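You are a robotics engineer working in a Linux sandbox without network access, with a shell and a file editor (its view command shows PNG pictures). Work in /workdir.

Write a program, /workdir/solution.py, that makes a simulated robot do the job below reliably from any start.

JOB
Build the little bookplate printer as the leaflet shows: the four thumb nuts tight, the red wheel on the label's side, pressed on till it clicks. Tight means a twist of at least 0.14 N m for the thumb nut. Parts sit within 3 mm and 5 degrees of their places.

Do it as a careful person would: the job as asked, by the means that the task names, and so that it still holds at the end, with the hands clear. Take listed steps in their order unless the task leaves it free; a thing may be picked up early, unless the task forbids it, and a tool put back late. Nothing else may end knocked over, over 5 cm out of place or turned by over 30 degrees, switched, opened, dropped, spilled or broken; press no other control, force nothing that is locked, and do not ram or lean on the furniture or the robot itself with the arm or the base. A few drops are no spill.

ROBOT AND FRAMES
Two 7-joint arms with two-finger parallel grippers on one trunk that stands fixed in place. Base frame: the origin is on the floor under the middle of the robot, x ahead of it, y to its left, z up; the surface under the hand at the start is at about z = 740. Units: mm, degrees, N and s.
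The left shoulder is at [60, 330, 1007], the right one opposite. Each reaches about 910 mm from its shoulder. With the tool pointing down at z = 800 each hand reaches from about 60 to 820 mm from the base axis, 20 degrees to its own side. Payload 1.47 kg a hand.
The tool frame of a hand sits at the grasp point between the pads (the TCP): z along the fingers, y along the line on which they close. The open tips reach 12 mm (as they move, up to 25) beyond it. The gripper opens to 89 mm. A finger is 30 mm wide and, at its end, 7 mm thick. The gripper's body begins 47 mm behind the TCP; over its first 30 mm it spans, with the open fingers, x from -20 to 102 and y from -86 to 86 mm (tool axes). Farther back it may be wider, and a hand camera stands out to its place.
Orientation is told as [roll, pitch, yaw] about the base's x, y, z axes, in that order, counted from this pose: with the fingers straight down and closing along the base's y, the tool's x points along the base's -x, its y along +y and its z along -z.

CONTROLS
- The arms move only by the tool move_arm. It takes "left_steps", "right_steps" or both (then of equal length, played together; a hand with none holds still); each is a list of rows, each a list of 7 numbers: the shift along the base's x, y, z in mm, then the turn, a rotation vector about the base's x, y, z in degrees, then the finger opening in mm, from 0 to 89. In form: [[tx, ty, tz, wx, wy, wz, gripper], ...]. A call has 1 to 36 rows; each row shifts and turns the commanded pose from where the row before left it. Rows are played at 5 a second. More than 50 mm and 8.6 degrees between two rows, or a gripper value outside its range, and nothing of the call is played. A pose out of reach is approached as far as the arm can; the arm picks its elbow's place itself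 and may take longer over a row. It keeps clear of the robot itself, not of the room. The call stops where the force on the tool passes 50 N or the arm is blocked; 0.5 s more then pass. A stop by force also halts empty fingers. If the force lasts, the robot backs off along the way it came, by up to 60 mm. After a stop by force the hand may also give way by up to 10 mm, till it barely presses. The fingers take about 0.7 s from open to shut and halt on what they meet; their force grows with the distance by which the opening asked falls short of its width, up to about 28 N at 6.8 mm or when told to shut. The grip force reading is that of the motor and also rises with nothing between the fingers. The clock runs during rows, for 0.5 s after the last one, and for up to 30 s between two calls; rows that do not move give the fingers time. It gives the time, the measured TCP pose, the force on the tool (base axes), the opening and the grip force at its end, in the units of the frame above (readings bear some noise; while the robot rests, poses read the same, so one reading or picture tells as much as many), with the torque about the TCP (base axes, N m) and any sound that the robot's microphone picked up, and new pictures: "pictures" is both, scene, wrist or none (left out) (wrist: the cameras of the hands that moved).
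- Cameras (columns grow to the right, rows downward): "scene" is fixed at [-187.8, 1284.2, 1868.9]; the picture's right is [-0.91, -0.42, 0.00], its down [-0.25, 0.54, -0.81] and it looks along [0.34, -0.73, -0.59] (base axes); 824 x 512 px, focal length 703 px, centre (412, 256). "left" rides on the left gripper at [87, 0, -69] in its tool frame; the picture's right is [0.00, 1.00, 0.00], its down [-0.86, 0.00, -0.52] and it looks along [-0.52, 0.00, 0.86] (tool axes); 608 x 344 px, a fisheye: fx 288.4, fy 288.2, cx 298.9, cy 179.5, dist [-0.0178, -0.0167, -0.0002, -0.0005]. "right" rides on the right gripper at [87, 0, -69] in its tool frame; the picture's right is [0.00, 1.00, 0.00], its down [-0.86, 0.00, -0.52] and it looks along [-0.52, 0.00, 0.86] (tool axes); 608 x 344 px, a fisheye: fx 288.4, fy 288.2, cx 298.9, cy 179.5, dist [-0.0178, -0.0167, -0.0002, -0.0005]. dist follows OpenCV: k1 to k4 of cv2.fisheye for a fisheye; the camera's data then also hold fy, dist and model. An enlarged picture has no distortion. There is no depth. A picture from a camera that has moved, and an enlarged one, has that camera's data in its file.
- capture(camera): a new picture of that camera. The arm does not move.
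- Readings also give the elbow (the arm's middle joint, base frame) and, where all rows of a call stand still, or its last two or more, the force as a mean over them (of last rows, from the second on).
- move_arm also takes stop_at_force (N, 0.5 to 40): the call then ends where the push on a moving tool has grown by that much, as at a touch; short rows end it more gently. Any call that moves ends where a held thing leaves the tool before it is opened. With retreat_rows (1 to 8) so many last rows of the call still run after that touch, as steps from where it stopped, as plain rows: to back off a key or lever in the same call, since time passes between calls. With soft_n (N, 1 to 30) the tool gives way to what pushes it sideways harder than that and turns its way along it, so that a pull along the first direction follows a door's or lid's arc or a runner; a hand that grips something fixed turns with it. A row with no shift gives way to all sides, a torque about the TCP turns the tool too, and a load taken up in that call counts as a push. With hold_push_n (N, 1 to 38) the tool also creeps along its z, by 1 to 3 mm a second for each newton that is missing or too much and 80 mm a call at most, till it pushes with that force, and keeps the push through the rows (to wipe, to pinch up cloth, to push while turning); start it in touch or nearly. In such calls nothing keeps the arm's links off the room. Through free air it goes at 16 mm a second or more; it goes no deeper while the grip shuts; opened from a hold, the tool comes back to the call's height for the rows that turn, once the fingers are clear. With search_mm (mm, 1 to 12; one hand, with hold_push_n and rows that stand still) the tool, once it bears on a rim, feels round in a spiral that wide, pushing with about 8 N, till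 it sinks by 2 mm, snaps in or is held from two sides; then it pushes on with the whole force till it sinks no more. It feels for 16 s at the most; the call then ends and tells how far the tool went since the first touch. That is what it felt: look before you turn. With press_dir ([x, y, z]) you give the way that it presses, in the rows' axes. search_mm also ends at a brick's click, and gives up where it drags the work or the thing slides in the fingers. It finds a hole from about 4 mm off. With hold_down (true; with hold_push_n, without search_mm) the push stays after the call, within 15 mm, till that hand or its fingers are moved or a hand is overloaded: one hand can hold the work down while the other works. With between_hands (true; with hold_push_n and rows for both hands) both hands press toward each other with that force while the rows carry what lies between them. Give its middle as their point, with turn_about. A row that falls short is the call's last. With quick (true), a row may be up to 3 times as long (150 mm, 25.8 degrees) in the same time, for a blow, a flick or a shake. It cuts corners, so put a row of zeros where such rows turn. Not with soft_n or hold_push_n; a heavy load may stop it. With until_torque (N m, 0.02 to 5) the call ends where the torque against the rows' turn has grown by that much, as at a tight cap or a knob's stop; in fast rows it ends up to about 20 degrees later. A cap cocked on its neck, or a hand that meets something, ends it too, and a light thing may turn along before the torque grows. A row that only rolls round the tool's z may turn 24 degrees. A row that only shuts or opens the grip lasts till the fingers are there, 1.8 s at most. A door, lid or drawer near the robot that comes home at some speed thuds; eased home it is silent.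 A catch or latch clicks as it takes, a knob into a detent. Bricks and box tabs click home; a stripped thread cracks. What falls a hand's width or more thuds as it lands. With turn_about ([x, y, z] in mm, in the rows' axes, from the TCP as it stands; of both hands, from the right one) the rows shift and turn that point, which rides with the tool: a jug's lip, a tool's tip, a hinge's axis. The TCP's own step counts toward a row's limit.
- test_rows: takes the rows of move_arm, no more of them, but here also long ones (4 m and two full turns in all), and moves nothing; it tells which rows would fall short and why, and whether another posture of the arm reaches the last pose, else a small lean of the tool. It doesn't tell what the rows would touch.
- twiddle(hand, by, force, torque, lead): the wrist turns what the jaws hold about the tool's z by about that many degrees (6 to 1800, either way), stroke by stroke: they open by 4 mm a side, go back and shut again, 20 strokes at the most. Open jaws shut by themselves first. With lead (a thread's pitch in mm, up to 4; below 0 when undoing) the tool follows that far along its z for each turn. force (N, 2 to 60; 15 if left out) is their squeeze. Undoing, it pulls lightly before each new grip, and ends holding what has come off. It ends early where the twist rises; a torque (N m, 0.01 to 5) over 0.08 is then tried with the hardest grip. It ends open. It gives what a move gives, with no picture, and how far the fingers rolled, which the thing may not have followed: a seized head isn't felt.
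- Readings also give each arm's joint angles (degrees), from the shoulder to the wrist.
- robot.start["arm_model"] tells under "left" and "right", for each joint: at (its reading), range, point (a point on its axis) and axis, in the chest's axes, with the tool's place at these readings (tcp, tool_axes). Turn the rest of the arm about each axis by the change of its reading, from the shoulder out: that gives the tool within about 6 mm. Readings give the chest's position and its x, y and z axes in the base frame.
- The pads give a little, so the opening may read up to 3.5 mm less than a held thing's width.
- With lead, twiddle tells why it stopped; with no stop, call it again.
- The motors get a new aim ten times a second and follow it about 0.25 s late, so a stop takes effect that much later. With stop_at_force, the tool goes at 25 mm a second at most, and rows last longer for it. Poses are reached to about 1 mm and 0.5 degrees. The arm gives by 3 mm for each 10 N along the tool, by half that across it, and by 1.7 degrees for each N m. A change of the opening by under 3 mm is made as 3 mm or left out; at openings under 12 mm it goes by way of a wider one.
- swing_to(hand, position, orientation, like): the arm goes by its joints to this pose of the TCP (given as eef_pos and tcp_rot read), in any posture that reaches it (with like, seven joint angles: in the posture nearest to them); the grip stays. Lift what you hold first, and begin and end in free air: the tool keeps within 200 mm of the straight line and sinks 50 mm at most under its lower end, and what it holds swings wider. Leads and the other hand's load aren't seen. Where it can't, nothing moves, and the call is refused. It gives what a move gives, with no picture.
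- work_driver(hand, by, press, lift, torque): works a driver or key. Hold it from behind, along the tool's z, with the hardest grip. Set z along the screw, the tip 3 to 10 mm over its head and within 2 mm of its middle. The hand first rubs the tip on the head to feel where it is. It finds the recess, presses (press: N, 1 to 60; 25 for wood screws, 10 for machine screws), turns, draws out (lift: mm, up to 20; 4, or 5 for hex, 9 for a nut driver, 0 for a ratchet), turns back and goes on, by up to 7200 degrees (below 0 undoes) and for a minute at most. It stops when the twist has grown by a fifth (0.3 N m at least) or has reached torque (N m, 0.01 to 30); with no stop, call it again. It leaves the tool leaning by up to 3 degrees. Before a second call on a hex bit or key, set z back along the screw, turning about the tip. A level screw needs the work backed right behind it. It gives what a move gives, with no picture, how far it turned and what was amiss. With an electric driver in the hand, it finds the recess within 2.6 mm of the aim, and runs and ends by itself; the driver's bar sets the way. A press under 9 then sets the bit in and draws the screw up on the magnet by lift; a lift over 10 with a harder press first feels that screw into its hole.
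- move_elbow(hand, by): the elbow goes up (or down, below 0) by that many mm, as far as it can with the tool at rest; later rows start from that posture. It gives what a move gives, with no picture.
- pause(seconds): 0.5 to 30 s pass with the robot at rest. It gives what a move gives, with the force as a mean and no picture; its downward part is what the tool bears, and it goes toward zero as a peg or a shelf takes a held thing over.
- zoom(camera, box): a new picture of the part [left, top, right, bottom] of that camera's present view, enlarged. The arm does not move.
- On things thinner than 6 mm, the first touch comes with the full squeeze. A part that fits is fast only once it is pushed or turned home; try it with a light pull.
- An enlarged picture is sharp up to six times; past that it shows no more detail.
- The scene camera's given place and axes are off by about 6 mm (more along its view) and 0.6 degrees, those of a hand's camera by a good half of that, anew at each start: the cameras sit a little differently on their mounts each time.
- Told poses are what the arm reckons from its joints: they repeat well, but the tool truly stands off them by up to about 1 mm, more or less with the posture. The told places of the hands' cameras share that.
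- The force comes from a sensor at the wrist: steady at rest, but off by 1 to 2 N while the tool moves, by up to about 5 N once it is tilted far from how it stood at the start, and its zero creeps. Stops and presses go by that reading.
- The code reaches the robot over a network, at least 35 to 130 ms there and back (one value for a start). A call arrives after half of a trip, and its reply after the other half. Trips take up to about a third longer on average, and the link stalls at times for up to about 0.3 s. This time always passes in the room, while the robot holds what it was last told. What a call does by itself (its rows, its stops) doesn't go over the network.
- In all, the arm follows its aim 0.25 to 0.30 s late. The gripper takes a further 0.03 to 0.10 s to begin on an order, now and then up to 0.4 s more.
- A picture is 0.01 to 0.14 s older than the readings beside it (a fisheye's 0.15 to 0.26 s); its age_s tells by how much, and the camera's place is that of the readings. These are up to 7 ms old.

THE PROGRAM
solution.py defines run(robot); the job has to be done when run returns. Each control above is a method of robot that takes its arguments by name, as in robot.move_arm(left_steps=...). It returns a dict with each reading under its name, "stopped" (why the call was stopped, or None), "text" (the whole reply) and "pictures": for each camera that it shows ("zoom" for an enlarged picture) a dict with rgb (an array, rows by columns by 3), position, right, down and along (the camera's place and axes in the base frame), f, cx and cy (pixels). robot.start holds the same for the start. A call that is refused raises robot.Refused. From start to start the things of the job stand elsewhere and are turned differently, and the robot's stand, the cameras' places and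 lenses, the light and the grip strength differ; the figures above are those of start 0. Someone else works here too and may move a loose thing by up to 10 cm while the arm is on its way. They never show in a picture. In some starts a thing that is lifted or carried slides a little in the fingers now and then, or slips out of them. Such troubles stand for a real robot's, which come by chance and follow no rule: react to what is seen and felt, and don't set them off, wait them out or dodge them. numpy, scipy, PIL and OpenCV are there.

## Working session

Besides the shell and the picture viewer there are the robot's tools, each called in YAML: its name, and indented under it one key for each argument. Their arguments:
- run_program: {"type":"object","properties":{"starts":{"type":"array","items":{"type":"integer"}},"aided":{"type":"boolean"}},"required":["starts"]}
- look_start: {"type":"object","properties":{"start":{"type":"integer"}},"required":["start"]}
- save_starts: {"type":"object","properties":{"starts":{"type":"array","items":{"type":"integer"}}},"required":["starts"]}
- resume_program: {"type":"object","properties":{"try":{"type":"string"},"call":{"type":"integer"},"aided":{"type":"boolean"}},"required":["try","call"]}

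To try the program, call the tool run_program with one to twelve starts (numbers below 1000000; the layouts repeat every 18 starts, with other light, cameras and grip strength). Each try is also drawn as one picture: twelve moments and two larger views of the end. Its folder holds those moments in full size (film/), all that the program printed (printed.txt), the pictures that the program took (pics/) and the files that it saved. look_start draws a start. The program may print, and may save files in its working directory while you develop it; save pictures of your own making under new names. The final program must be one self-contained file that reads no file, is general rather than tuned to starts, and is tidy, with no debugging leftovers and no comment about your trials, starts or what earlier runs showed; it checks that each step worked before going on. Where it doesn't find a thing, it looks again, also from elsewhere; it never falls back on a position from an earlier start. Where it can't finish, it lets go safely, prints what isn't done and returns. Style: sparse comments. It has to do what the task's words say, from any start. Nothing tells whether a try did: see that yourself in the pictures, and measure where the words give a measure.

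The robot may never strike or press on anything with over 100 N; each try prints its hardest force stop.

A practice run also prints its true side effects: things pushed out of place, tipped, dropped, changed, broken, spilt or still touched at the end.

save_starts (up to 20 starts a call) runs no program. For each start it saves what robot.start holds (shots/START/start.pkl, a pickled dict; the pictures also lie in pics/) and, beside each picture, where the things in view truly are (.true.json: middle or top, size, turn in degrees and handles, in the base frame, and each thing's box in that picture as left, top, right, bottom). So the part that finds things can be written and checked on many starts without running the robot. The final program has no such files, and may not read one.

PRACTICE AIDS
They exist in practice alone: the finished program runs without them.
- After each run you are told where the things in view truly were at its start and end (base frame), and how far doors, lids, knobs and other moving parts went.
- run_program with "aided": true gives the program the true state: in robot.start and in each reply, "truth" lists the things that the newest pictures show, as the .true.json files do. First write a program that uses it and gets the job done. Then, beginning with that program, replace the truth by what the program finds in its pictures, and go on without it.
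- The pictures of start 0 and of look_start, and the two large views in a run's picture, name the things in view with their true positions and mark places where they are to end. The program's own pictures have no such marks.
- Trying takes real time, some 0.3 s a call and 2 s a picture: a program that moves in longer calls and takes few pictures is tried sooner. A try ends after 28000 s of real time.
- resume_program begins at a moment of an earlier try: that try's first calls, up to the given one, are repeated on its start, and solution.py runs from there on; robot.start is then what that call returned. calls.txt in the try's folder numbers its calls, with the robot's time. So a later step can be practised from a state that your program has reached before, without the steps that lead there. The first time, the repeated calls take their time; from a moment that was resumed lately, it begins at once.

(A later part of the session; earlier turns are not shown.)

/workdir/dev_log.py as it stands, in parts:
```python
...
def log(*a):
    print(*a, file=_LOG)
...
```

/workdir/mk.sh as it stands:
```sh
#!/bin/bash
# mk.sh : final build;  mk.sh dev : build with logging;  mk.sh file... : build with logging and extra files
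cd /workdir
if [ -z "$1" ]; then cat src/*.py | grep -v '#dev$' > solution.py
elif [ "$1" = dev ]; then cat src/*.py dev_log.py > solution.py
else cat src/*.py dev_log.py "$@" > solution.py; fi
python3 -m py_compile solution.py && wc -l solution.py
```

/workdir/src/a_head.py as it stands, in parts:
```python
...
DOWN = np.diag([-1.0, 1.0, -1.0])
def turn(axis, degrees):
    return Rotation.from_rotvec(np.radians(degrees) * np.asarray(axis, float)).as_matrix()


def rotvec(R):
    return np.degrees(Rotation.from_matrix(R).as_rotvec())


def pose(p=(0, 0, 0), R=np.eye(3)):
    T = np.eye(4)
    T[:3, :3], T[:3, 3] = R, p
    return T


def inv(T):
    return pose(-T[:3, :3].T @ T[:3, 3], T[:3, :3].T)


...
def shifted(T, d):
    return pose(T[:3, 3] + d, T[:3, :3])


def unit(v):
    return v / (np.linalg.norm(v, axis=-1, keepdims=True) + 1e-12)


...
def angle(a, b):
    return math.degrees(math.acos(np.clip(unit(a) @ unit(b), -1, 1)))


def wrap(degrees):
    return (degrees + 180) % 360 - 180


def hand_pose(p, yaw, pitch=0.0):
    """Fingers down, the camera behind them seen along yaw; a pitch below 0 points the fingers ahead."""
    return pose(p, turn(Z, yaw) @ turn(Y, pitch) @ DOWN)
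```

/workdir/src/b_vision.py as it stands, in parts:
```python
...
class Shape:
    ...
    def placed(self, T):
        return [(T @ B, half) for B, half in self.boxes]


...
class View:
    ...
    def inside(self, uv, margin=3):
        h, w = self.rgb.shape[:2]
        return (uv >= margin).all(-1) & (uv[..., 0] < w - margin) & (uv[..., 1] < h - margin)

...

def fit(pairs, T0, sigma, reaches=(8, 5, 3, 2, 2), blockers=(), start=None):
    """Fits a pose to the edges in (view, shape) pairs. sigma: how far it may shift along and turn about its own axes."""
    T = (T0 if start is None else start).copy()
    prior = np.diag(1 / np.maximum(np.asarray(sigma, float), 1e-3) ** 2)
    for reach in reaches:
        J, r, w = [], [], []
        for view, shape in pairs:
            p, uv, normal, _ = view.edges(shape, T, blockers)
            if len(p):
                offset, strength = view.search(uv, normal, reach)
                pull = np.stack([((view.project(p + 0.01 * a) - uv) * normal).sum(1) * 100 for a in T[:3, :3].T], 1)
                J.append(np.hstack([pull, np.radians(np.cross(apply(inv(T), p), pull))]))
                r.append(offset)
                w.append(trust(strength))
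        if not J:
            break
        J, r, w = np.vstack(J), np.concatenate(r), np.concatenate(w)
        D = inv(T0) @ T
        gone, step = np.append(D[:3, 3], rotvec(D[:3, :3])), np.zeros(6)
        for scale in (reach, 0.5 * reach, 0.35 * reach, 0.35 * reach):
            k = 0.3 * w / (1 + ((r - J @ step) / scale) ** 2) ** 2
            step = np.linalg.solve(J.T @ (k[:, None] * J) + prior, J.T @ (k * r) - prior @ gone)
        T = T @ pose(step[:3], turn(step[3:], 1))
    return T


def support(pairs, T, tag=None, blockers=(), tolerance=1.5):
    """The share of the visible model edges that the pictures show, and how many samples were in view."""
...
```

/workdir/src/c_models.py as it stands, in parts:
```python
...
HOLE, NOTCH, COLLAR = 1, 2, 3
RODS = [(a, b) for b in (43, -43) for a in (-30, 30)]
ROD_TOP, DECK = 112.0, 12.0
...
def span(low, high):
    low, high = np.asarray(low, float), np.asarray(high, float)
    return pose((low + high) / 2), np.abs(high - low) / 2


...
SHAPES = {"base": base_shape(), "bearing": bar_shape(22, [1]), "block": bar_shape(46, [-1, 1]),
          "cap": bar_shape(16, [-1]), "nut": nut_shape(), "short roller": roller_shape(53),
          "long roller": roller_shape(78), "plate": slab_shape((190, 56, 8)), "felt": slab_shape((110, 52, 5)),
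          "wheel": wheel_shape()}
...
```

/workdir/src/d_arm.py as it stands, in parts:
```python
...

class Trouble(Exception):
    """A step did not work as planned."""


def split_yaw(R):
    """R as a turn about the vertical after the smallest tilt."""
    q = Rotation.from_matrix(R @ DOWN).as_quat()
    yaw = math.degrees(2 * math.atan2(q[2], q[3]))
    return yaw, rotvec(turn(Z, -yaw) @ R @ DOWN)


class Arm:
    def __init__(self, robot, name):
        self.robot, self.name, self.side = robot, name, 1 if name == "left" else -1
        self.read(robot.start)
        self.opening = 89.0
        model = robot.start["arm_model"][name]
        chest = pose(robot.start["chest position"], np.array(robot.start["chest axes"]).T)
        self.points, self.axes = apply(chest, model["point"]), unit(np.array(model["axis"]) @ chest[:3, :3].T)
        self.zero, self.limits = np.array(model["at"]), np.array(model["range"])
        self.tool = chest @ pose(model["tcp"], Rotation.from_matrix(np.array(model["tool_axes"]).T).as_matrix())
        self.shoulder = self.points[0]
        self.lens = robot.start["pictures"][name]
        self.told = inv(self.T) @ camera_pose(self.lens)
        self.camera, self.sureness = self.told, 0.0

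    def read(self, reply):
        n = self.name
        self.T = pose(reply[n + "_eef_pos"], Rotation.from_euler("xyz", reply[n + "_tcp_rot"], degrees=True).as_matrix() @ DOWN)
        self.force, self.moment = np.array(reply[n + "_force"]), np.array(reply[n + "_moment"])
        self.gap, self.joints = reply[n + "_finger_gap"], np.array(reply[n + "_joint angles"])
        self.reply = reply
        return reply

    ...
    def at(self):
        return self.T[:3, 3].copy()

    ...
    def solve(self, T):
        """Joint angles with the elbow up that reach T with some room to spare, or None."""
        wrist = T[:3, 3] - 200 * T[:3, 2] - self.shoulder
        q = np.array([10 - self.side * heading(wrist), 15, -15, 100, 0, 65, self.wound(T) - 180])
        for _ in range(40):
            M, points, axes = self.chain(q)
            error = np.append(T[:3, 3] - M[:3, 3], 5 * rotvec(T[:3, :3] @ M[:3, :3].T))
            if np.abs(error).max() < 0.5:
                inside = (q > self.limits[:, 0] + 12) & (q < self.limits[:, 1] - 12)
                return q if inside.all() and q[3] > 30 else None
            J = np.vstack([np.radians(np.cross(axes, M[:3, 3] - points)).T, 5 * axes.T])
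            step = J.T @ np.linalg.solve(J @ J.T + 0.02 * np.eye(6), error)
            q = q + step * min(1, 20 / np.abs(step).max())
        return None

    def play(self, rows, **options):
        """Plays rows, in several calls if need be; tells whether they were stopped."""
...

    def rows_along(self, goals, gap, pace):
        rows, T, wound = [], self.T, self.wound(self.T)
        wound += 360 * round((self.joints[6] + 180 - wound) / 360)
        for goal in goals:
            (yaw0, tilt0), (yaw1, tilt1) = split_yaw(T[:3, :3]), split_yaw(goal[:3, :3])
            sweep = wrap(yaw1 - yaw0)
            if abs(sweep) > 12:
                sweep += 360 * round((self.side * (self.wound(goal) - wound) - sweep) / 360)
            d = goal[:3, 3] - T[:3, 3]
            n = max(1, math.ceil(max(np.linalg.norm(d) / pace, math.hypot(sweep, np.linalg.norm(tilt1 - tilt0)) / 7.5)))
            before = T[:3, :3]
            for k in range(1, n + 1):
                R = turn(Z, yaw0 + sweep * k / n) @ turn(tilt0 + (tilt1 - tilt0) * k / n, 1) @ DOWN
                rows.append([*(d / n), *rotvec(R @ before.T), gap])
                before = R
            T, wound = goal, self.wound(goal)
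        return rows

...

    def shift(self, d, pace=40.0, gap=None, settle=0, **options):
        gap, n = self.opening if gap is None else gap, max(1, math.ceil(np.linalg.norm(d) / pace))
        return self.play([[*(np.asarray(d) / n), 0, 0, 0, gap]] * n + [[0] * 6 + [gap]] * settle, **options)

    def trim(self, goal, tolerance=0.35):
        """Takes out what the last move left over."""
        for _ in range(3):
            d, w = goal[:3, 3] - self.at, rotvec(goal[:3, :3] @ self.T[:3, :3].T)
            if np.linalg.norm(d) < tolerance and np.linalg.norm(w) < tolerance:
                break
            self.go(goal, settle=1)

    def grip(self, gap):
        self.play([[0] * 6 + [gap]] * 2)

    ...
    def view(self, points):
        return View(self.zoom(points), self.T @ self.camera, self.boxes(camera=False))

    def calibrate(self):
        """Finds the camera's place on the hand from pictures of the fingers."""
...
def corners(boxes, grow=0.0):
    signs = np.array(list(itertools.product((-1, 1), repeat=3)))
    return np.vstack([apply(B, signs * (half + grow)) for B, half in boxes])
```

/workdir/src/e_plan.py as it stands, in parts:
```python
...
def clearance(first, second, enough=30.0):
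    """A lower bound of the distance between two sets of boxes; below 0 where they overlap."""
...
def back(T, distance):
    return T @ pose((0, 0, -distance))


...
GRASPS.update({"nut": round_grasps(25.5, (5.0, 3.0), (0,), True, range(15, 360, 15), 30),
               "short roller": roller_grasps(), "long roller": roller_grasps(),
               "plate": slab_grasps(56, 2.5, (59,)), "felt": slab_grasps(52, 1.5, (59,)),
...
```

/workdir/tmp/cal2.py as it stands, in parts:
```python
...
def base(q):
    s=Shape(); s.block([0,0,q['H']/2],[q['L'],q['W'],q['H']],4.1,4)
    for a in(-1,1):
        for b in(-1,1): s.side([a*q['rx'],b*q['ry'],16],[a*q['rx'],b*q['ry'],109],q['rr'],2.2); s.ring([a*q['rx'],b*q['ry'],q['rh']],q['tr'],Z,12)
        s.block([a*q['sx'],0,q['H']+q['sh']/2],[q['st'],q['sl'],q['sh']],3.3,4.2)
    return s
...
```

```bash
cd /workdir && python3 - <<'E'
s=open('src/b_vision.py').read()
s=s.replace('''def fit(pairs, T0, sigma, reaches=(8, 5, 3, 2, 2), blockers=(), start=None):
    """Fits a pose to the edges in (view, shape) pairs. sigma: how far it may shift along and turn about its own axes."""
    T = (T0 if start is None else start).copy()
    prior = np.diag(1 / np.maximum(np.asarray(sigma, float), 1e-3) ** 2)
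''','''def fit(pairs, T0, sigma, reaches=(8, 5, 3, 2, 2), blockers=(), start=None, axes=np.eye(3)):
    """Fits a pose to the edges in (view, shape) pairs. sigma: how far it may shift along and turn about the axes."""
    T = (T0 if start is None else start).copy()
    Q = np.kron(np.eye(2), T0[:3, :3].T @ axes)
    prior = Q @ np.diag(1 / np.asarray(sigma, float) ** 2) @ Q.T
''')
open('src/b_vision.py','w').write(s)
s=open('src/d_arm.py').read()
old=s[s.index("    def rows_along"):s.index("    def shift(")]
new='''    def route(self, goals, pace):
        """The poses on the way through the goals; wide turns go the way that the last joint allows."""
        poses, T, wound = [], self.T, self.wound(self.T)
        wound += 360 * round((self.joints[6] + 180 - wound) / 360)
        for goal in goals:
            (yaw0, tilt0), (yaw1, tilt1) = split_yaw(T[:3, :3]), split_yaw(goal[:3, :3])
            sweep = wrap(yaw1 - yaw0)
            if abs(sweep) > 12:
                sweep += 360 * round((self.side * (self.wound(goal) - wound) - sweep) / 360)
            d = goal[:3, 3] - T[:3, 3]
            n = max(1, math.ceil(max(np.linalg.norm(d) / pace, (abs(sweep) + np.linalg.norm(tilt1 - tilt0)) / 8)))
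            poses += [pose(T[:3, 3] + d * k, turn(Z, yaw0 + sweep * k) @ turn(tilt0 + (tilt1 - tilt0) * k, 1) @ DOWN)
                      for k in np.arange(1, n + 1) / n]
            T, wound = goal, self.wound(goal)
        return poses

    def go(self, *goals, gap=None, pace=40.0, settle=0, **options):
        gap, poses = self.opening if gap is None else gap, [self.T] + self.route(goals, pace)
        rows = [[*(b - a)[:3, 3], *rotvec(b[:3, :3] @ a[:3, :3].T), gap] for a, b in zip(poses, poses[1:])]
        return self.play(rows + [[0] * 6 + [gap]] * settle, **options)

'''
s=s.replace(old,new)
s=s.replace('''                inside = (q > self.limits[:, 0] + 12) & (q < self.limits[:, 1] - 12)
                return q if inside.all() and q[3] > 30 else None''','''                inside = (q > self.limits[:, 0] + SPARE) & (q < self.limits[:, 1] - SPARE)
                return q if inside.all() else None''')
s=s.replace('''class Trouble(Exception):''','''SPARE = np.array([15, 15, 15, 42, 15, 15, 22])


class Trouble(Exception):''')
s=s.replace("inside = (q > self.limits[:, 0] + SPARE) & (q < self.limits[:, 1] - SPARE)","inside = (q > self.limits[:, 0] + SPARE) & (q < self.limits[:, 1] - np.minimum(SPARE, 22))")
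s=s.replace("        self.opening = 89.0\n","        self.opening, self.held, self.hold = 89.0, None, None\n")
open('src/d_arm.py','w').write(s)
E
cat > src/g_job.py <<'E'


# ---------------------------------------------------------------- the job

class Thing:
    def __init__(self, kind, T):
        self.kind, self.T, self.shape = kind, T, SHAPES[kind]

    def boxes(self, T=None):
        return self.shape.placed(self.T if T is None else T)


def turns(kind):
    """The turns of a part that leave it as it was."""
    if kind in ("nut", "wheel"):
        return [turn(Z, a) for a in range(0, 360, 15)]
    if kind.endswith("roller"):
        return [turn(Z, b) @ turn(X, a) for b in ((0, 180) if kind == "short roller" else (0,)) for a in range(0, 360, 15)]
    return [turn(Z, b) @ turn(X, a) for a in ((0,) if kind in ("bearing", "cap") else (0, 180)) for b in (0, 180)]


STEPS = [("bearing", [pose((0, y, 23)) for y in (43, -43)]),
         ("short roller", [pose((0, 0, 34), turn(Z, -90))]),
         ("block", [pose((0, y, 57)) for y in (43, -43)]),
         ("plate", [pose((0, 0, 55))]),
         ("felt", [pose((0, 0, 61.5))]),
         ("long roller", [pose((0, 0, 80), turn(Z, -90))]),
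         ("cap", [pose((0, y, 88)) for y in (43, -43)]),
         ("nut", [pose((x, y, 104.5)) for x, y in RODS]),
         ("wheel", [pose((0, -73.5, 80), turn(X, 90))])]
LET_GO = {"cap": 10.0, "plate": 3.0}


class Job:
    def __init__(self, robot):
        self.robot = robot
        self.arms = [Arm(robot, "left"), Arm(robot, "right")]
        self.loose, self.built, self.fixed, self.base = [], [], [], None

    def stack(self):
        return [box for kind, place in self.built for box in SHAPES[kind].placed(self.base @ place)]

    def room(self, without=None):
        """The boxes of all that a hand may meet."""
        boxes = self.fixed + [box for thing in self.loose if thing is not without for box in thing.boxes()]
        return boxes if self.base is None else boxes + SHAPES["base"].placed(self.base) + self.stack()

    def load(self, arm, T=None):
        return arm.held.boxes((arm.T if T is None else T) @ arm.hold) if arm.held else []

    def travel(self, arm, goal, gap=None, settle=2):
        """Goes to a pose through free air."""
        gap, room = arm.opening if gap is None else gap, self.room()
        free = lambda T: clearance(arm.boxes(T, max(gap, arm.gap) if not arm.held else arm.gap) + self.load(arm, T), room)
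        needed, best = min(14.0, free(arm.T) - 1, free(goal) - 1), (-1e3, [goal])
        low = max(arm.at[2], goal[2, 3])
        for lift, pull in itertools.product((0, 30, 60, 100, 150), (0, 50, 120)):
            vias = [pose([*(T[:2, 3] - pull * unit(T[:2, 3] - arm.shoulder[:2])), low + lift], T[:3, :3]) for T in (arm.T, goal)]
            if lift + pull and any(arm.solve(T) is None for T in vias[1:]):
                continue
            least = min(free(T) for T in arm.route(vias + [goal], 15))
            if least > best[0]:
                best = least, vias + [goal]
            if least >= needed:
                break
        log("travel", arm.name, goal[:3, 3], "lift", lift, pull, "clear %.1f of %.1f" % (best[0], needed))  #dev
        if best[0] < min(needed, 2.0) or arm.go(*best[1], gap=gap, settle=settle):
            raise Trouble("the way is blocked")

    def use(self, arm):
        """Takes the other hand out of the way."""
        other = self.arms[1 - self.arms.index(arm)]
        rest = hand_pose((330, 480 * other.side, 1060), 90 * other.side)
        if np.linalg.norm(other.at - rest[:3, 3]) > 20:
            self.travel(other, rest, settle=0)

    def look_at_base(self, arm, points=None):
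        shape = SHAPES["base"]
        pairs = [(arm.view(corners(shape.placed(self.base), 6)), shape)]
        blockers = self.stack() + self.load(arm)
        T = fit(pairs, self.base, (10, 10, 0.7, 0.2, 0.2, 5), (16, 12, 8, 5, 3, 2, 2), blockers)
        share, count = support(pairs, T, blockers=blockers)
        log("base", T[:3, 3], rotvec(T[:3, :3]), "%.2f" % share, count, "tops", support(pairs, T, HOLE, blockers))  #dev
        if share < 0.55:
            raise Trouble("the base is not where it was")
        self.base = T

    def look_at(self, arm, thing):
        pairs = [(arm.view(corners(thing.boxes(), 14)), thing.shape)]
        blockers = self.room(thing)[len(self.fixed):]
        T = fit(pairs, thing.T, (8, 8, 0.7, 1, 1, 8), (24, 16, 12, 8, 5, 3, 2), blockers)
        share, count = support(pairs, T, blockers=blockers)
        log("look", thing.kind, T[:3, 3], (T - thing.T)[:3, 3], rotvec(T[:3, :3] @ thing.T[:3, :3].T), "%.2f" % share, count)  #dev
        if share < 0.5:
            raise Trouble(f"the {thing.kind} is not where it was")
        thing.T = T

    def look_in_hand(self, arm):
        thing, T0 = arm.held, arm.T @ arm.hold
        pairs = [(arm.view(corners(thing.boxes(T0), 6)), thing.shape)]
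        T = fit(pairs, T0, (3, 0.3, 2, 0.7, 4, 0.7), (16, 12, 8, 5, 3, 2), axes=arm.T[:3, :3])
        share, count = support(pairs, T)
        hold = inv(arm.T) @ T
        log("in hand", thing.kind, (hold - arm.hold)[:3, 3], rotvec(hold[:3, :3] @ arm.hold[:3, :3].T), "%.2f" % share, count)  #dev
        if share < 0.45:
            raise Trouble(f"the {thing.kind} is not in the hand")
        arm.hold = hold

    def fits(self, arm, T, width, room, lifts=(0.0,)):
        """The cost and the opening for working at a pose, or None if the hand can't."""
        if T[2, 2] > -0.4 or not 25 < arm.wound(T) < 335:
            return None
        for spare in (14, 8, 5):
            gap = min(89.0, width + spare)
            poses = [shifted(T, Z * lift) for lift in lifts[1:]] + [back(T, d) for d in (0, 20, 45)]
            clear = min(clearance(arm.boxes(P, gap), room, 8) for P in poses[-3:-2])
            if clear > 0.8:
                clear = min(clearance(arm.boxes(P, gap), room, 8) for P in poses)
            if clear > 0.8:
                q = arm.solve(T)
                if q is None or arm.solve(back(T, 60)) is None or arm.solve(poses[0]) is None:
                    return None
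                return 6 / clear + 0.3 * (14 - spare) + 0.1 * angle(T[:3, 2], -Z) + abs(q[6]) / 100 + max(0, 70 - q[3]) / 8, gap
        return None

    def plan(self, thing, goals, lifts, true=True):
        """The cheapest (arm, grasp, goal, opening there, opening at the thing) for taking a thing to one of the goals."""
        best, room = (1e3, None), self.room(thing)
        for grasp in sorted(GRASPS[thing.kind], key=lambda g: g.cost):
            if (true and not grasp.true) or grasp.cost > best[0]:
                continue
            for arm in self.arms:
                taking = self.fits(arm, thing.T @ grasp.G, grasp.width, room)
                for goal in goals if taking and grasp.cost + taking[0] < best[0] else ():
                    putting = self.fits(arm, goal @ grasp.G, grasp.width, room, lifts)
                    if putting and grasp.cost + taking[0] + putting[0] < best[0]:
                        best = grasp.cost + taking[0] + putting[0], (arm, grasp, goal, putting[1], taking[1])
        log("plan", thing.kind, thing.T[:3, 3], "%.1f" % best[0], best[1] and (best[1][0].name, best[1][1].G[:3, 3], best[1][1].G[:3, 2], best[1][3:]))  #dev
        return best

    def pick(self, arm, thing, grasp, gap):
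        self.use(arm)
        self.travel(arm, back(thing.T @ grasp.G, 70), gap)
        self.look_at(arm, thing)
        T = thing.T @ grasp.G
        arm.go(back(T, 24), settle=1)
        arm.trim(back(T, 24), 0.6)
        if arm.go(T, pace=5, stop_at_force=8):
            arm.shift(-60 * T[:3, 2])
            raise Trouble(f"the fingers met something at the {thing.kind}")
        arm.grip(max(0.0, grasp.width - (2.5 if thing.kind == "felt" else 9)))
        hold = inv(arm.T) @ thing.T
        hold[1, 3] = inv(grasp.G)[1, 3]
        arm.held, arm.hold = thing, hold
        self.loose.remove(thing)
        arm.shift(50 * Z, pace=20)

    def put(self, arm, place, gap):
        kind = arm.held.kind
        over = ROD_TOP + 12 - min(corners(arm.held.boxes(place))[:, 2]) - (4 if kind == "nut" else 0) * -1
        tool = lambda lift: shifted(self.base @ place, lift * Z) @ inv(arm.hold)
        self.travel(arm, tool(over))
        self.look_in_hand(arm)
        self.look_at_base(arm)
        arm.go(tool(over - 6), settle=1)
        arm.trim(tool(over - 6))
        return tool

    def install(self, kind, place):
        lift = LET_GO.get(kind, 0.0)
        goals = [shifted(self.base @ place @ pose(R=R), lift * Z) for R in turns(kind)]
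        top = ROD_TOP + 30 - place[2, 3]
        plans = [(*self.plan(thing, goals, (0, top, top / 2, top / 4)), thing) for thing in self.loose if thing.kind == kind]
        cost, plan, thing = min(plans, key=lambda p: p[0])
        arm, grasp, goal, gap, first = plan
        place = inv(self.base) @ shifted(goal, -lift * Z)
        self.pick(arm, thing, grasp, first)
        tool = self.put(arm, place, gap)
        if kind == "nut":
            self.screw(arm, tool)
        else:
            stopped = arm.go(tool(lift - 0.5), pace=5, stop_at_force=8)
            log("seated", kind, stopped, (arm.T - tool(0))[:3, 3])  #dev
            arm.grip(gap)
        arm.held = None
        self.built.append((kind, place))
        arm.shift(-max(45, self.base[2, 3] + ROD_TOP + 55 - arm.at[2]) * arm.T[:3, 2], pace=25, settle=2)
        thing.T = self.base @ place
        v = arm.view(corners(thing.boxes(), 10))
        blockers = SHAPES["base"].placed(self.base) + self.stack()[:-len(thing.boxes())]
        T = fit([(v, thing.shape)], thing.T, (3, 3, 3, 3, 3, 3), (16, 12, 8, 5, 3, 2), blockers)
        D = inv(self.base) @ T
        log("check", kind, (D - place)[:3, 3], rotvec(D[:3, :3] @ place[:3, :3].T), support([(v, thing.shape)], T, blockers=blockers))  #dev
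E
cat >> dev_log.py <<'E'
def save_state(job, tag):
    for a in job.arms: a.robot = None
    r, job.robot = job.robot, None
    rep = [a.reply for a in job.arms]
    for a in job.arms: a.reply = None
    import copyreg
    d = dict(job=job.__dict__.copy())
    d["job"]["arms"] = [dict(a.__dict__, held=None) for a in job.arms]
    d["job"]["loose"] = [(t.kind, t.T) for t in job.loose]
    _pickle.dump(d, open("state_%s.pkl" % tag, "wb"))
    job.robot = r
    for a, x in zip(job.arms, rep): a.robot, a.reply = r, x
    log("STATE", tag, "clock", rep[0]["clock"] if rep[0] else None, rep[1]["clock"] if rep[1] else None)
def load_state(robot, path):
    d = _pickle.load(open(path, "rb"))["job"]
    job = Job.__new__(Job); job.__dict__.update(d); job.robot = robot
    job.arms = []
    for x in d["arms"]:
        a = Arm.__new__(Arm); a.__dict__.update(x); a.robot = robot; job.arms.append(a)
    r = robot.pause(seconds=0.5)
    for a in job.arms: a.read(r)
    job.loose = [Thing(k, T) for k, T in d["loose"]]
    return job
E
cat > tmp/aided.py <<'E'

NAMES = {"lower bearing": "bearing", "side block": "block", "bearing cap": "cap", "thumb nut": "nut", "short roller": "short roller",
         "long roller": "long roller", "bed plate": "plate", "felt pad": "felt", "hand wheel": "wheel"}
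def aided_survey(job):
    tr = job.robot.start["truth"]; things = tr["things"] if isinstance(tr, dict) else tr
    job.loose = []
    for t in things:
        c = np.array(t["centre"], float)
        if t["name"] == "printer base":
            job.base = pose([*c[:2], t["foot_top_z"][0]], turn(Z, t["yaw"]))
            continue
        k = NAMES[t["name"]]
        if any(o.kind == k and np.linalg.norm(o.T[:2, 3] - c[:2]) < 15 for o in job.loose): continue
        T = pose(c, turn(Z, t["yaw"]))
        if k == "nut": T[2, 3] += 2
        if k == "wheel": T[2, 3] += 6.5
        if k == "short roller": T = pose(c, turn(Z, 180)); origin = c[:2] - [15, -240]
        if k == "long roller": T = pose(c + [12.5, 0, 0], turn(Z, 180))
        job.loose.append(Thing(k, T))
    x, y = origin; z = job.base[2, 3]
    job.fixed = [span((x - 227, y - 530, z - 60), (x + 215, y + 540, z - 9)), span((x - 197, y - 420, z - 30), (x + 83, y + 430, z)),
                 (pose((x + 92 + 0.35 * 150 + 10, y - 50, z + 150), turn(Y, 19.3)), np.array([10, 210, 160.0])),
                 span((x + 77, y + 220, z - 9), (x + 220, y + 500, z + 85))]
    log([(t.kind, t.T[:3, 3]) for t in job.loose])
E
cat > tmp/exp2.py <<'E'
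def run(robot):
    job = Job(robot)
    aided_survey(job)
    for a in job.arms: a.calibrate()
    for kind, places in STEPS[:7]:
        for k, place in enumerate(places):
            log("=====", kind, k)
            job.install(kind, place)
            save_state(job, kind.replace(" ", "_") + str(k))
E
./mk.sh tmp/aided.py tmp/exp2.py
```

```text
902 solution.py
```

run_program:
  starts: [1]
  aided: true

```text
start 1: the program crashed; ended at 208 s after 128 calls; force stops 0; side effects: none; picture: runs/009_start1/film.png
truly, at the start (base frame, mm): printer base middle [535.0, -60.0, 805.0], turned -90.0 degrees; lower bearing middle [585.0, 125.0, 760.0], turned -90.0 degrees; lower bearing middle [375.0, 49.0, 760.0], turned 177.0 degrees; side block middle [575.0, 285.0, 772.0], turned -170.0 degrees; side block middle [460.0, 91.0, 772.0], turned 0.0 degrees; bearing cap middle [371.0, 360.0, 757.0], turned 113.0 degrees; bearing cap middle [466.0, 204.0, 757.0], turned -50.0 degrees; short roller middle [550.0, -300.0, 767.0], turned -90.0 degrees; long roller middle [537.0, -225.0, 767.0], turned -90.0 degrees; bed plate middle [395.0, -320.0, 761.0], turned -90.0 degrees; felt pad middle [388.0, -60.0, 759.0], turned -90.0 degrees; thumb nut middle [593.0, 210.0, 755.0], turned 132.0 degrees; thumb nut middle [494.0, 341.0, 755.0], turned -135.0 degrees; thumb nut middle [428.0, 326.0, 755.0], turned 41.0 degrees; thumb nut middle [532.0, 202.0, 755.0], turned 116.0 degrees; hand wheel middle [565.0, -457.0, 763.0], turned 32.0 degrees
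truly, at the end (base frame, mm): printer base middle [535.0, -60.0, 805.0], turned -90.0 degrees; lower bearing middle [492.0, -60.0, 774.0], turned -90.0 degrees; lower bearing middle [578.0, -61.0, 774.0], turned 90.0 degrees; side block middle [579.0, -60.0, 808.0], turned 90.0 degrees; side block middle [493.0, -60.0, 808.0], turned -90.0 degrees; bearing cap middle [371.0, 360.0, 757.0], turned 112.0 degrees; bearing cap middle [466.0, 204.0, 757.0], turned -51.0 degrees; short roller middle [536.0, -60.0, 785.0], turned -90.0 degrees; long roller middle [538.0, -225.0, 767.0], turned -90.0 degrees; bed plate middle [535.0, -59.0, 805.0], turned -90.0 degrees; felt pad middle [388.0, -66.0, 759.0], turned -89.0 degrees; thumb nut middle [593.0, 210.0, 755.0], turned 132.0 degrees; thumb nut middle [494.0, 341.0, 755.0], turned -135.0 degrees; thumb nut middle [428.0, 326.0, 755.0], turned 41.0 degrees; thumb nut middle [532.0, 202.0, 755.0], turned 116.0 degrees; hand wheel middle [565.0, -457.0, 763.0], turned 32.0 degrees
Traceback (most recent call last):
  File "solution.py", line 901, in run
    job.install(kind, place)
    ~~~~~~~~~~~^^^^^^^^^^^^^
  File "solution.py", line 801, in install
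    tool = self.put(arm, place, gap)
  File "solution.py", line 786, in put
    self.look_in_hand(arm)
    ~~~~~~~~~~~~~~~~~^^^^^
  File "solution.py", line 729, in look_in_hand
    raise Trouble(f"the {thing.kind} is not in the hand")
<run_path>.Trouble: the felt is not in the hand
```

```bash
cd /workdir && grep -v '^    ' runs/009_start1/log.txt | grep -v '^  view' | cut -c1-190 | tail -n +2
```

```text
calibrated left [ 84.88  -3.   -74.29] 0.9734848484848485 (0, 0, 0)
calibrated right [ 83.01   2.89 -66.18] 0.9924242424242424 (0, -2.5, 0)
===== bearing 0
plan bearing [585. 125. 760.] 3.7 ('left', array([ 0. ,  0. , 23.2]), array([ 0.,  0., -1.]), (30, 30))
plan bearing [375.  49. 760.] 3.4 ('left', array([ 0. ,  0. , 23.2]), array([ 0.,  0., -1.]), (30, 30))
travel right [ 330. -480. 1060.] lift 0 0 clear 30.0 of 14.0
travel left [375.   49.  853.2] lift 0 0 clear 30.0 of 14.0
look bearing [374.91  49.16 759.64] [-0.09  0.16 -0.36] [ 0.29 -0.07 -0.15] 0.99 199
travel left [578.04 -60.33 907.66] lift 0 0 clear 12.0 of 11.0
in hand bearing [-0.69 -0.09  0.19] [ 0.22 -0.86  0.2 ] 0.88 163
base [534.84 -60.32 749.04] [ -0.06   0.   -90.02] 0.86 531 tops (0.7916666666666666, 24)
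seated bearing True [ 0.18  0.17 84.22]
check bearing [ 0.3  -0.21  0.58] [0.13 0.21 0.33] (0.9136860612003753, 183)
STATE bearing0 clock 39.7 15.7
===== bearing 1
plan bearing [585. 125. 760.] 3.7 ('left', array([ 0. ,  0. , 23.2]), array([ 0.,  0., -1.]), (30, 30))
travel left [585.  125.  853.2] lift 0 0 clear 19.0 of 14.0
look bearing [584.97 125.03 759.47] [-0.03  0.03 -0.53] [ 0.03  0.06 -0.24] 0.81 199
travel left [491.85 -59.79 907.6 ] lift 0 0 clear 12.0 of 11.0
in hand bearing [-0.32 -0.08 -0.25] [-0.1  -0.42 -0.16] 0.97 163
base [534.87 -59.8  749.05] [  0.1    0.19 -90.12] 0.82 460 tops (0.6511938894788424, 24)
seated bearing True [ 0.33  0.82 16.83]
check bearing [-0.19  0.06  0.17] [ 0.4   0.2  -0.05] (0.8736263736263736, 182)
STATE bearing1 clock 63.2 15.7
===== short roller 0
plan short roller [ 550. -300.  767.] 3.3 ('right', array([ 0. ,  0. , 15.7]), array([ 0., -0., -1.]), (46, 46))
travel left [ 330.  480. 1060.] lift 0 0 clear 30.0 of 14.0
travel right [ 550.  -300.   852.7] lift 0 0 clear 25.8 of 14.0
look short roller [ 549.91 -299.69  766.35] [-0.09  0.31 -0.65] [-0.   -1.1  -0.05] 0.87 163
travel right [534.59 -59.98 902.22] lift 30 0 clear 20.2 of 14.0
in hand short roller [ 0.11  0.01 -0.71] [-0.   -0.31  0.03] 0.79 114
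base [535.14 -59.91 749.06] [  0.01   0.01 -89.97] 0.87 598 tops (0.875, 24)
seated short roller False [ 0.97 -0.07  2.09]
check short roller [ 0.29 -0.    0.54] [ 1.07 -0.   -0.24] (0.8025374490222553, 164)
STATE short_roller0 clock 68.5 100.3
===== block 0
plan block [575. 285. 772.] 2.2 ('left', array([ 0. ,  0. , 35.2]), array([ 0.,  0., -1.]), (30, 30))
plan block [460.  91. 772.] 2.4 ('left', array([ 0. ,  0. , 35.2]), array([ 0.,  0., -1.]), (30, 30))
travel right [ 330. -480. 1060.] lift 0 0 clear 30.0 of 14.0
travel left [575.  285.  877.2] lift 0 0 clear 18.4 of 14.0
look block [574.77 285.18 770.93] [-0.23  0.18 -1.07] [0.61 0.09 0.05] 0.95 231
travel left [578.27 -60.36 931.24] lift 0 0 clear -5.3 of -6.3
in hand block [-0.11  0.07 -0.57] [-0.52 -0.12  0.01] 0.95 197
base [534.86 -60.23 748.99] [ -0.07  -0.01 -89.98] 0.89 453 tops (0.8333333333333334, 24)
seated block True [ 0.7  -0.57 63.02]
check block [0.16 0.53 0.83] [ 0.16 -0.59 -0.27] (0.8498500304621294, 218)
STATE block0 clock 129.4 104.8
===== block 1
plan block [460.  91. 772.] 2.3 ('left', array([ 0. ,  0. , 35.2]), array([ 0.,  0., -1.]), (30, 30))
travel left [460.   91.  877.2] lift 0 0 clear 30.0 of 14.0
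look block [460.02  90.86 771.32] [ 0.02 -0.14 -0.68] [ 0.26 -0.05  0.  ] 0.99 231
travel left [491.9  -60.28 930.71] lift 0 0 clear 12.0 of 11.0
in hand block [-0.51 -0.12 -0.28] [ 0.46 -0.22 -0.09] 0.97 198
base [534.87 -59.79 748.55] [ -0.02   0.17 -90.11] 0.84 354 tops (0.6357231549918652, 24)
seated block False [ 0.61 -0.15  1.84]
check block [-0.19  0.52  0.51] [-0.03  0.14  0.19] (0.8679681959217542, 219)
STATE block1 clock 156.0 104.8
===== plate 0
plan plate [ 395. -320.  761.] 8.1 ('right', array([-59.  ,   0.  ,  18.93]), array([ 0.,  0., -1.]), (70, 70))
travel left [ 330.  480. 1060.] lift 0 0 clear 30.0 of 14.0
travel right [ 395.   -261.    849.92] lift 0 0 clear 30.0 of 14.0
look plate [ 395.05 -320.74  759.63] [ 0.05 -0.74 -1.37] [-0.67 -0.09  0.01] 0.99 212
travel right [535.33  -0.28 894.62] lift 0 0 clear 11.9 of 11.0
in hand plate [ 0.7  -0.04  0.01] [0.28 0.73 0.4 ] 0.86 140
base [534.77 -60.21 749.01] [  0.01   0.13 -90.05] 0.89 251 tops (1.0, 23)
seated plate False [0.26 0.57 5.48]
check plate [-0.05  0.04 -1.08] [ 0.06 -0.89  0.21] (0.9905660377358491, 212)
STATE plate0 clock 161.1 186.0
===== felt 0
plan felt [388. -60. 759.] 7.7 ('left', array([59.  ,  0.  , 20.77]), array([ 0.,  0., -1.]), (66, 66))
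travel right [ 330. -480. 1060.] lift 0 0 clear 30.0 of 14.0
travel left [ 388.   -119.    849.77] lift 0 0 clear 30.0 of 14.0
look felt [387.78 -59.89 758.73] [-0.22  0.11 -0.27] [ 0.31  0.02 -0.  ] 0.90 145
travel left [ 534.93 -118.64  895.1 ] lift 0 0 clear 12.0 of 11.8
in hand felt [-1.56  0.33  2.18] [-0.08 -1.7   0.59] 0.12 102
```

View /workdir/runs/009_start1/film.png

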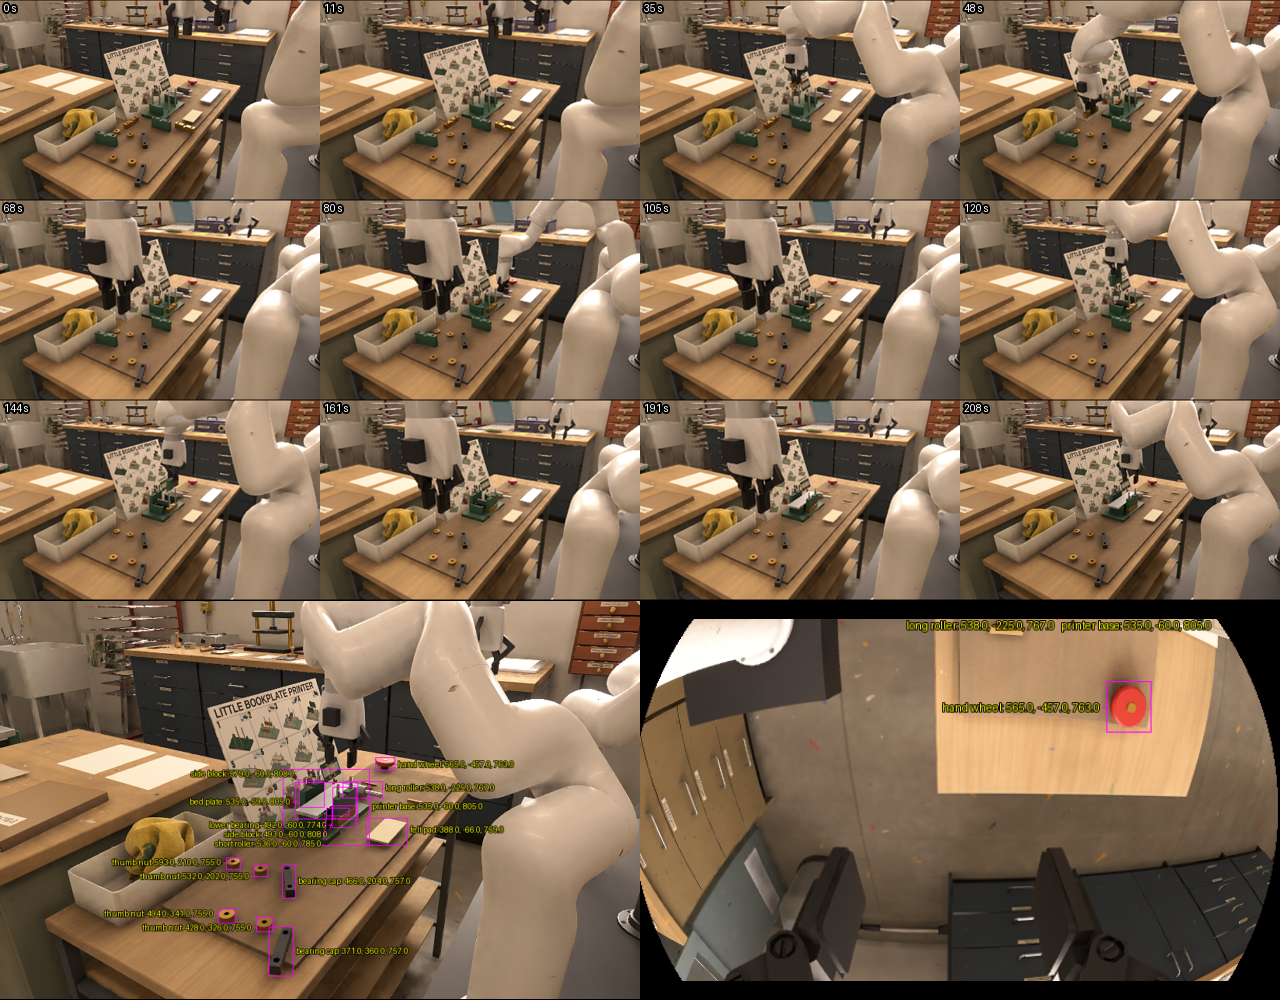

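```bash
cd /workdir && L=runs/009_start1/log.txt; sed -n '/===== bearing 0/,/===== bearing 1/p' $L | grep '^    ' | cut -c1-330 | sed 's/q \[[^]]*\]//' ; grep -B1 '^seated' $L | grep '^    ' | sed 's/q \[[^]]*\]//' | cut -c1-250; sed -n '/===== plate 0/,$p' $L | sed 's/q \[[^]]*\]//' | cut -c1-150
```

```text
    15.7 r [ 329.7 -479.1 1059.8] yaw 269.9 [0. 0.] F [0.  0.2 0.1] M [-0.03  0.    0.  ] gap 88.8   
    23.6 l [374.6  49.2 853. ] yaw 177.0 [0.  0.2] F [0.1 0.1 0. ] M [-0.01  0.01  0.  ] gap 30.5   
    25.1 l [374.9  48.9 806.8] yaw 177.0 [-0.4 -0.1] F [-0.2  0.1  0. ] M [-0.02 -0.03  0.  ] gap 30.5   
    26.7 l [375.1  48.9 783. ] yaw 177.0 [-0.4 -0.1] F [-0.1  0.3 -0.1] M [-0.05  0.    0.  ] gap 30.5   
    28.2 l [375.2  48.8 783.3] yaw 177.0 [-0.2  0.1] F [0.2 0.8 0.1] M [-0.02  0.    0.  ] gap 16.0   
    29.5 l [374.6  48.8 833.3] yaw 177.0 [-0.2  0.1] F [-0.1  0.1 -2.3] M [-0.01 -0.02  0.  ] gap 16.0   
    33.4 l [578.6 -60.6 907.6] yaw 89.9 [ 0.1 -0. ] F [-0.2  0.2 -2.1] M [-0.02 -0.02 -0.01] gap 16.0   
    34.9 l [578.  -61.1 902. ] yaw 90.4 [0.3 0.7] F [-0.1  0.1 -2.1] M [-0.01 -0.02  0.  ] gap 16.0   
    36.9 l [578.1 -60.8 880.1] yaw 90.4 [0.3 0.7] F [ 0.   0.3 -2.3] M [-0.03  0.01  0.  ] gap 16.0  stopped in row 7 (left hand): the force on the tool changed by as much as was asked; the commanded pose now lies on the row's line, as far along as the tool got stopped in row 7 (left hand): the for
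    38.2 l [578.3 -60.8 880.5] yaw 90.4 [0.3 0.7] F [-0.1  0.1 -0.2] M [-0.01 -0.02  0.  ] gap 29.7   
    39.7 l [578.  -60.2 925.8] yaw 90.4 [0.5 1.1] F [-0.1  0.  -0.1] M [-0.01  0.    0.  ] gap 29.7   
    36.9 l [578.1 -60.8 880.1] yaw 90.4 [0.3 0.7] F [ 0.   0.3 -2.3] M [-0.03  0.01  0.  ] gap 16.0  stopped in row 7 (left hand): the force on the tool changed by as much as was asked; the commanded pose now lies on the row's line, as far along as t
    59.8 l [492.1 -58.7 812.2] yaw 90.0 [-0.2  0.7] F [-0.4  1.6 -3.2] M [-0.04 -0.02 -0.01] gap 16.0  stopped in row 21 (left hand): the force on the tool changed by as much as was asked; the commanded pose now lies on the row's line, as far along a
    95.7 r [535.6 -60.  798.9] yaw 179.8 [-0.2  0.9] F [ 0.4 -0.4  2.4] M [-0.07 -0.34 -0.04] gap 31.6   
    126.7 l [578.5 -61.2 903.6] yaw 90.1 [-0.6  0.2] F [-0.1 -0.1  0. ] M [ 0.02 -0.01  0.  ] gap 16.0  stopped in row 7 (left hand): the force on the tool changed by as much as was asked; the commanded pose now lies on the row's line, as far along a
    152.7 l [492.8 -60.5 841.9] yaw 90.2 [0.5 0. ] F [-1.3  0.9  4.5] M [0.05 0.05 0.02] gap 16.0   
    182.4 r [534.9  -0.6 826.8] yaw -89.7 [-0.  -0.7] F [-1.6 -1.4  2.9] M [0.14 0.17 0.07] gap 56.0   
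===== plate 0
plan plate [ 395. -320.  761.] 8.1 ('right', array([-59.  ,   0.  ,  18.93]), array([ 0.,  0., -1.]), (70, 70))
travel left [ 330.  480. 1060.] lift 0 0 clear 30.0 of 14.0
    161.1 l [ 331.3  479.9 1060.7] yaw 90.1 [0. 0.] F [ 0.1 -0.1  0. ] M [0.02 0.01 0.  ] gap 29.7   
travel right [ 395.   -261.    849.92] lift 0 0 clear 30.0 of 14.0
    165.2 r [ 394.8 -260.9  850.8] yaw 269.7 [-0.  -0.3] F [ 0.1  0.3 -0.2] M [-0.04  0.02  0.  ] gap 70.0   
  view 21 right [ 394.8 -260.9  850.8] 70.0
look plate [ 395.05 -320.74  759.63] [ 0.05 -0.74 -1.37] [-0.67 -0.09  0.01] 0.99 212
    166.6 r [ 395.2 -261.1  801.7] yaw -89.7 [-0.2 -0.3] F [-0.1  0.3 -0.2] M [-0.05 -0.01  0.  ] gap 70.0   
    168.3 r [ 395.4 -261.1  776.7] yaw 269.8 [ 0.1 -0.7] F [ 0.   0.2 -0.1] M [-0.04 -0.02  0.  ] gap 70.0   
    169.8 r [ 395.6 -260.9  776.9] yaw 269.8 [ 0.2 -0.7] F [0.3 0.3 0.1] M [-0.01 -0.04  0.  ] gap 56.0   
    171.2 r [ 394.8 -261.9  827.6] yaw 269.9 [ 0.4 -0.7] F [ 0.1  0.  -2.3] M [0.12 0.02 0.  ] gap 56.0   
travel right [535.33  -0.28 894.62] lift 0 0 clear 11.9 of 11.0
    174.4 r [535.7   0.6 894.9] yaw 269.6 [-0.1 -0.1] F [-0.3  0.4 -2.3] M [ 0.07 -0.04 -0.01] gap 56.0   
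  view 22 right [535.7   0.6 894.9] 56.0
in hand plate [ 0.7  -0.04  0.01] [0.28 0.73 0.4 ] 0.86 140
  view 23 right [535.7   0.6 894.9] 56.0
base [534.77 -60.21 749.01] [  0.01   0.13 -90.05] 0.89 251 tops (1.0, 23)
    175.9 r [535.   -1.2 887.7] yaw -89.8 [ 0.4 -0.7] F [ 0.1  0.2 -2.3] M [0.1  0.01 0.  ] gap 56.0   
    177.0 r [534.5  -1.5 888.6] yaw -89.8 [ 0.4 -0.6] F [-0.2  0.3 -2.1] M [ 0.09 -0.03  0.  ] gap 56.0   
    178.1 r [534.5  -1.5 888.5] yaw -89.8 [ 0.4 -0.6] F [-0.3  0.5 -2.4] M [ 0.05 -0.04  0.  ] gap 56.0   
    179.2 r [534.8  -1.  887.4] yaw -89.8 [-0.  -0.7] F [ 0.1  0.  -2.5] M [0.12 0.01 0.  ] gap 56.0   
    182.4 r [534.9  -0.6 826.8] yaw -89.7 [-0.  -0.7] F [-1.6 -1.4  2.9] M [0.14 0.17 0.07] gap 56.0   
seated plate False [0.26 0.57 5.48]
    184.1 r [534.8  -0.4 826.8] yaw -89.7 [ 0.1 -0.7] F [0.2 0.4 0.1] M [-0.07  0.03 -0.01] gap 69.7   
    186.0 r [534.6   0.2 913.7] yaw 269.8 [ 0.3 -0.6] F [0.  0.2 0.2] M [-0.02  0.    0.  ] gap 69.7   
  view 24 right [534.6   0.2 913.7] 69.7
check plate [-0.05  0.04 -1.08] [ 0.06 -0.89  0.21] (0.9905660377358491, 212)
STATE plate0 clock 161.1 186.0
===== felt 0
plan felt [388. -60. 759.] 7.7 ('left', array([59.  ,  0.  , 20.77]), array([ 0.,  0., -1.]), (66, 66))
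travel right [ 330. -480. 1060.] lift 0 0 clear 30.0 of 14.0
    190.8 r [ 330.  -480.2 1060.1] yaw -89.8 [ 0.3 -0.1] F [ 0.2  0.7 -0.2] M [-0.1   0.03  0.  ] gap 69.7   
travel left [ 388.   -119.    849.77] lift 0 0 clear 30.0 of 14.0
    196.9 l [ 387.1 -118.3  849.1] yaw 90.1 [ 0.1 -0.1] F [ 0.   0.1 -0.1] M [-0.01  0.    0.  ] gap 65.5   
  view 25 left [ 387.1 -118.3  849.1] 65.5
look felt [387.78 -59.89 758.73] [-0.22  0.11 -0.27] [ 0.31  0.02 -0.  ] 0.90 145
    198.4 l [ 387.5 -118.8  802.7] yaw 89.5 [-0.3 -0.6] F [ 0.  -0.1  0. ] M [0.01 0.   0.  ] gap 65.5   
    199.5 l [ 388.3 -119.4  803.7] yaw 90.1 [ 0.2 -0.3] F [0.1 0.1 0.1] M [-0.01  0.02  0.  ] gap 65.5   
    200.6 l [ 388.2 -119.3  803.5] yaw 90.0 [ 0.2 -0.3] F [0.2 0.  0. ] M [0.   0.03 0.  ] gap 65.5   
    202.3 l [ 387.5 -118.3  778.1] yaw 90.1 [0.  0.1] F [0.1 0.2 0. ] M [-0.02  0.02 -0.01] gap 65.5   
    203.6 l [ 387.5 -118.3  778.1] yaw 90.1 [0.  0.1] F [-0.1  0.2 -0.1] M [-0.03 -0.01  0.  ] gap 52.1   
    205.2 l [ 387.4 -118.1  828.8] yaw 90.1 [-0.1  0.2] F [ 0.   0.  -0.1] M [ 0.01  0.   -0.01] gap 49.3  stopped in row 3 (left hand): the held thin
travel left [ 534.93 -118.64  895.1 ] lift 0 0 clear 12.0 of 11.8
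    207.7 l [ 535.3 -118.5  894.7] yaw 90.1 [-0.1  0.2] F [-0.1  0.1  0. ] M [-0.02 -0.02 -0.01] gap 49.3   
  view 26 left [ 535.3 -118.5  894.7] 49.3
in hand felt [-1.56  0.33  2.18] [-0.08 -1.7   0.59] 0.12 102
```

```bash
cd /workdir && cat tmp/mont.py; python3 tmp/mont.py tmp/a.png 3 608 runs/009_start1/v/{002,003,004,023,024,025}.png; grep -h "held thing" runs/009_start1/log.txt | cut -c150-600; grep "force on the tool changed" runs/009_start1/log.txt | head -1 | cut -c150-700
```

```text
import sys,cv2,numpy as np
# usage: mont.py out cols size files...
out,cols,size=sys.argv[1],int(sys.argv[2]),int(sys.argv[3])
ims=[]
for f in sys.argv[4:]:
    im=cv2.imread(f)
    if im is None: continue
    s=size/max(im.shape[:2]); im=cv2.resize(im,None,fx=s,fy=s,interpolation=cv2.INTER_AREA if s<1 else cv2.INTER_CUBIC)
    cv2.putText(im,f.split('/')[-1][:-4],(4,14),cv2.FONT_HERSHEY_SIMPLEX,0.45,(255,255,255),1)
    ims.append(im)
H=max(i.shape[0] for i in ims);W=max(i.shape[1] for i in ims)
ims=[cv2.copyMakeBorder(i,0,H-i.shape[0],0,W-i.shape[1],0) for i in ims]
while len(ims)%cols: ims.append(np.zeros_like(ims[0]))
cv2.imwrite(out,np.vstack([np.hstack(ims[i:i+cols]) for i in range(0,len(ims),cols)]))
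row 3 (left hand): the held thing left the tool; the commanded pose is now the measured one stopped in row 3 (left hand): the held thing left the tool; the commanded pose is now the measured one
(left hand): the force on the tool changed by as much as was asked; the commanded pose now lies on the row's line, as far along as the tool got stopped in row 7 (left hand): the force on the tool changed by as much as was asked; the commanded pose now lies on the row's line, as far along as the tool got
```

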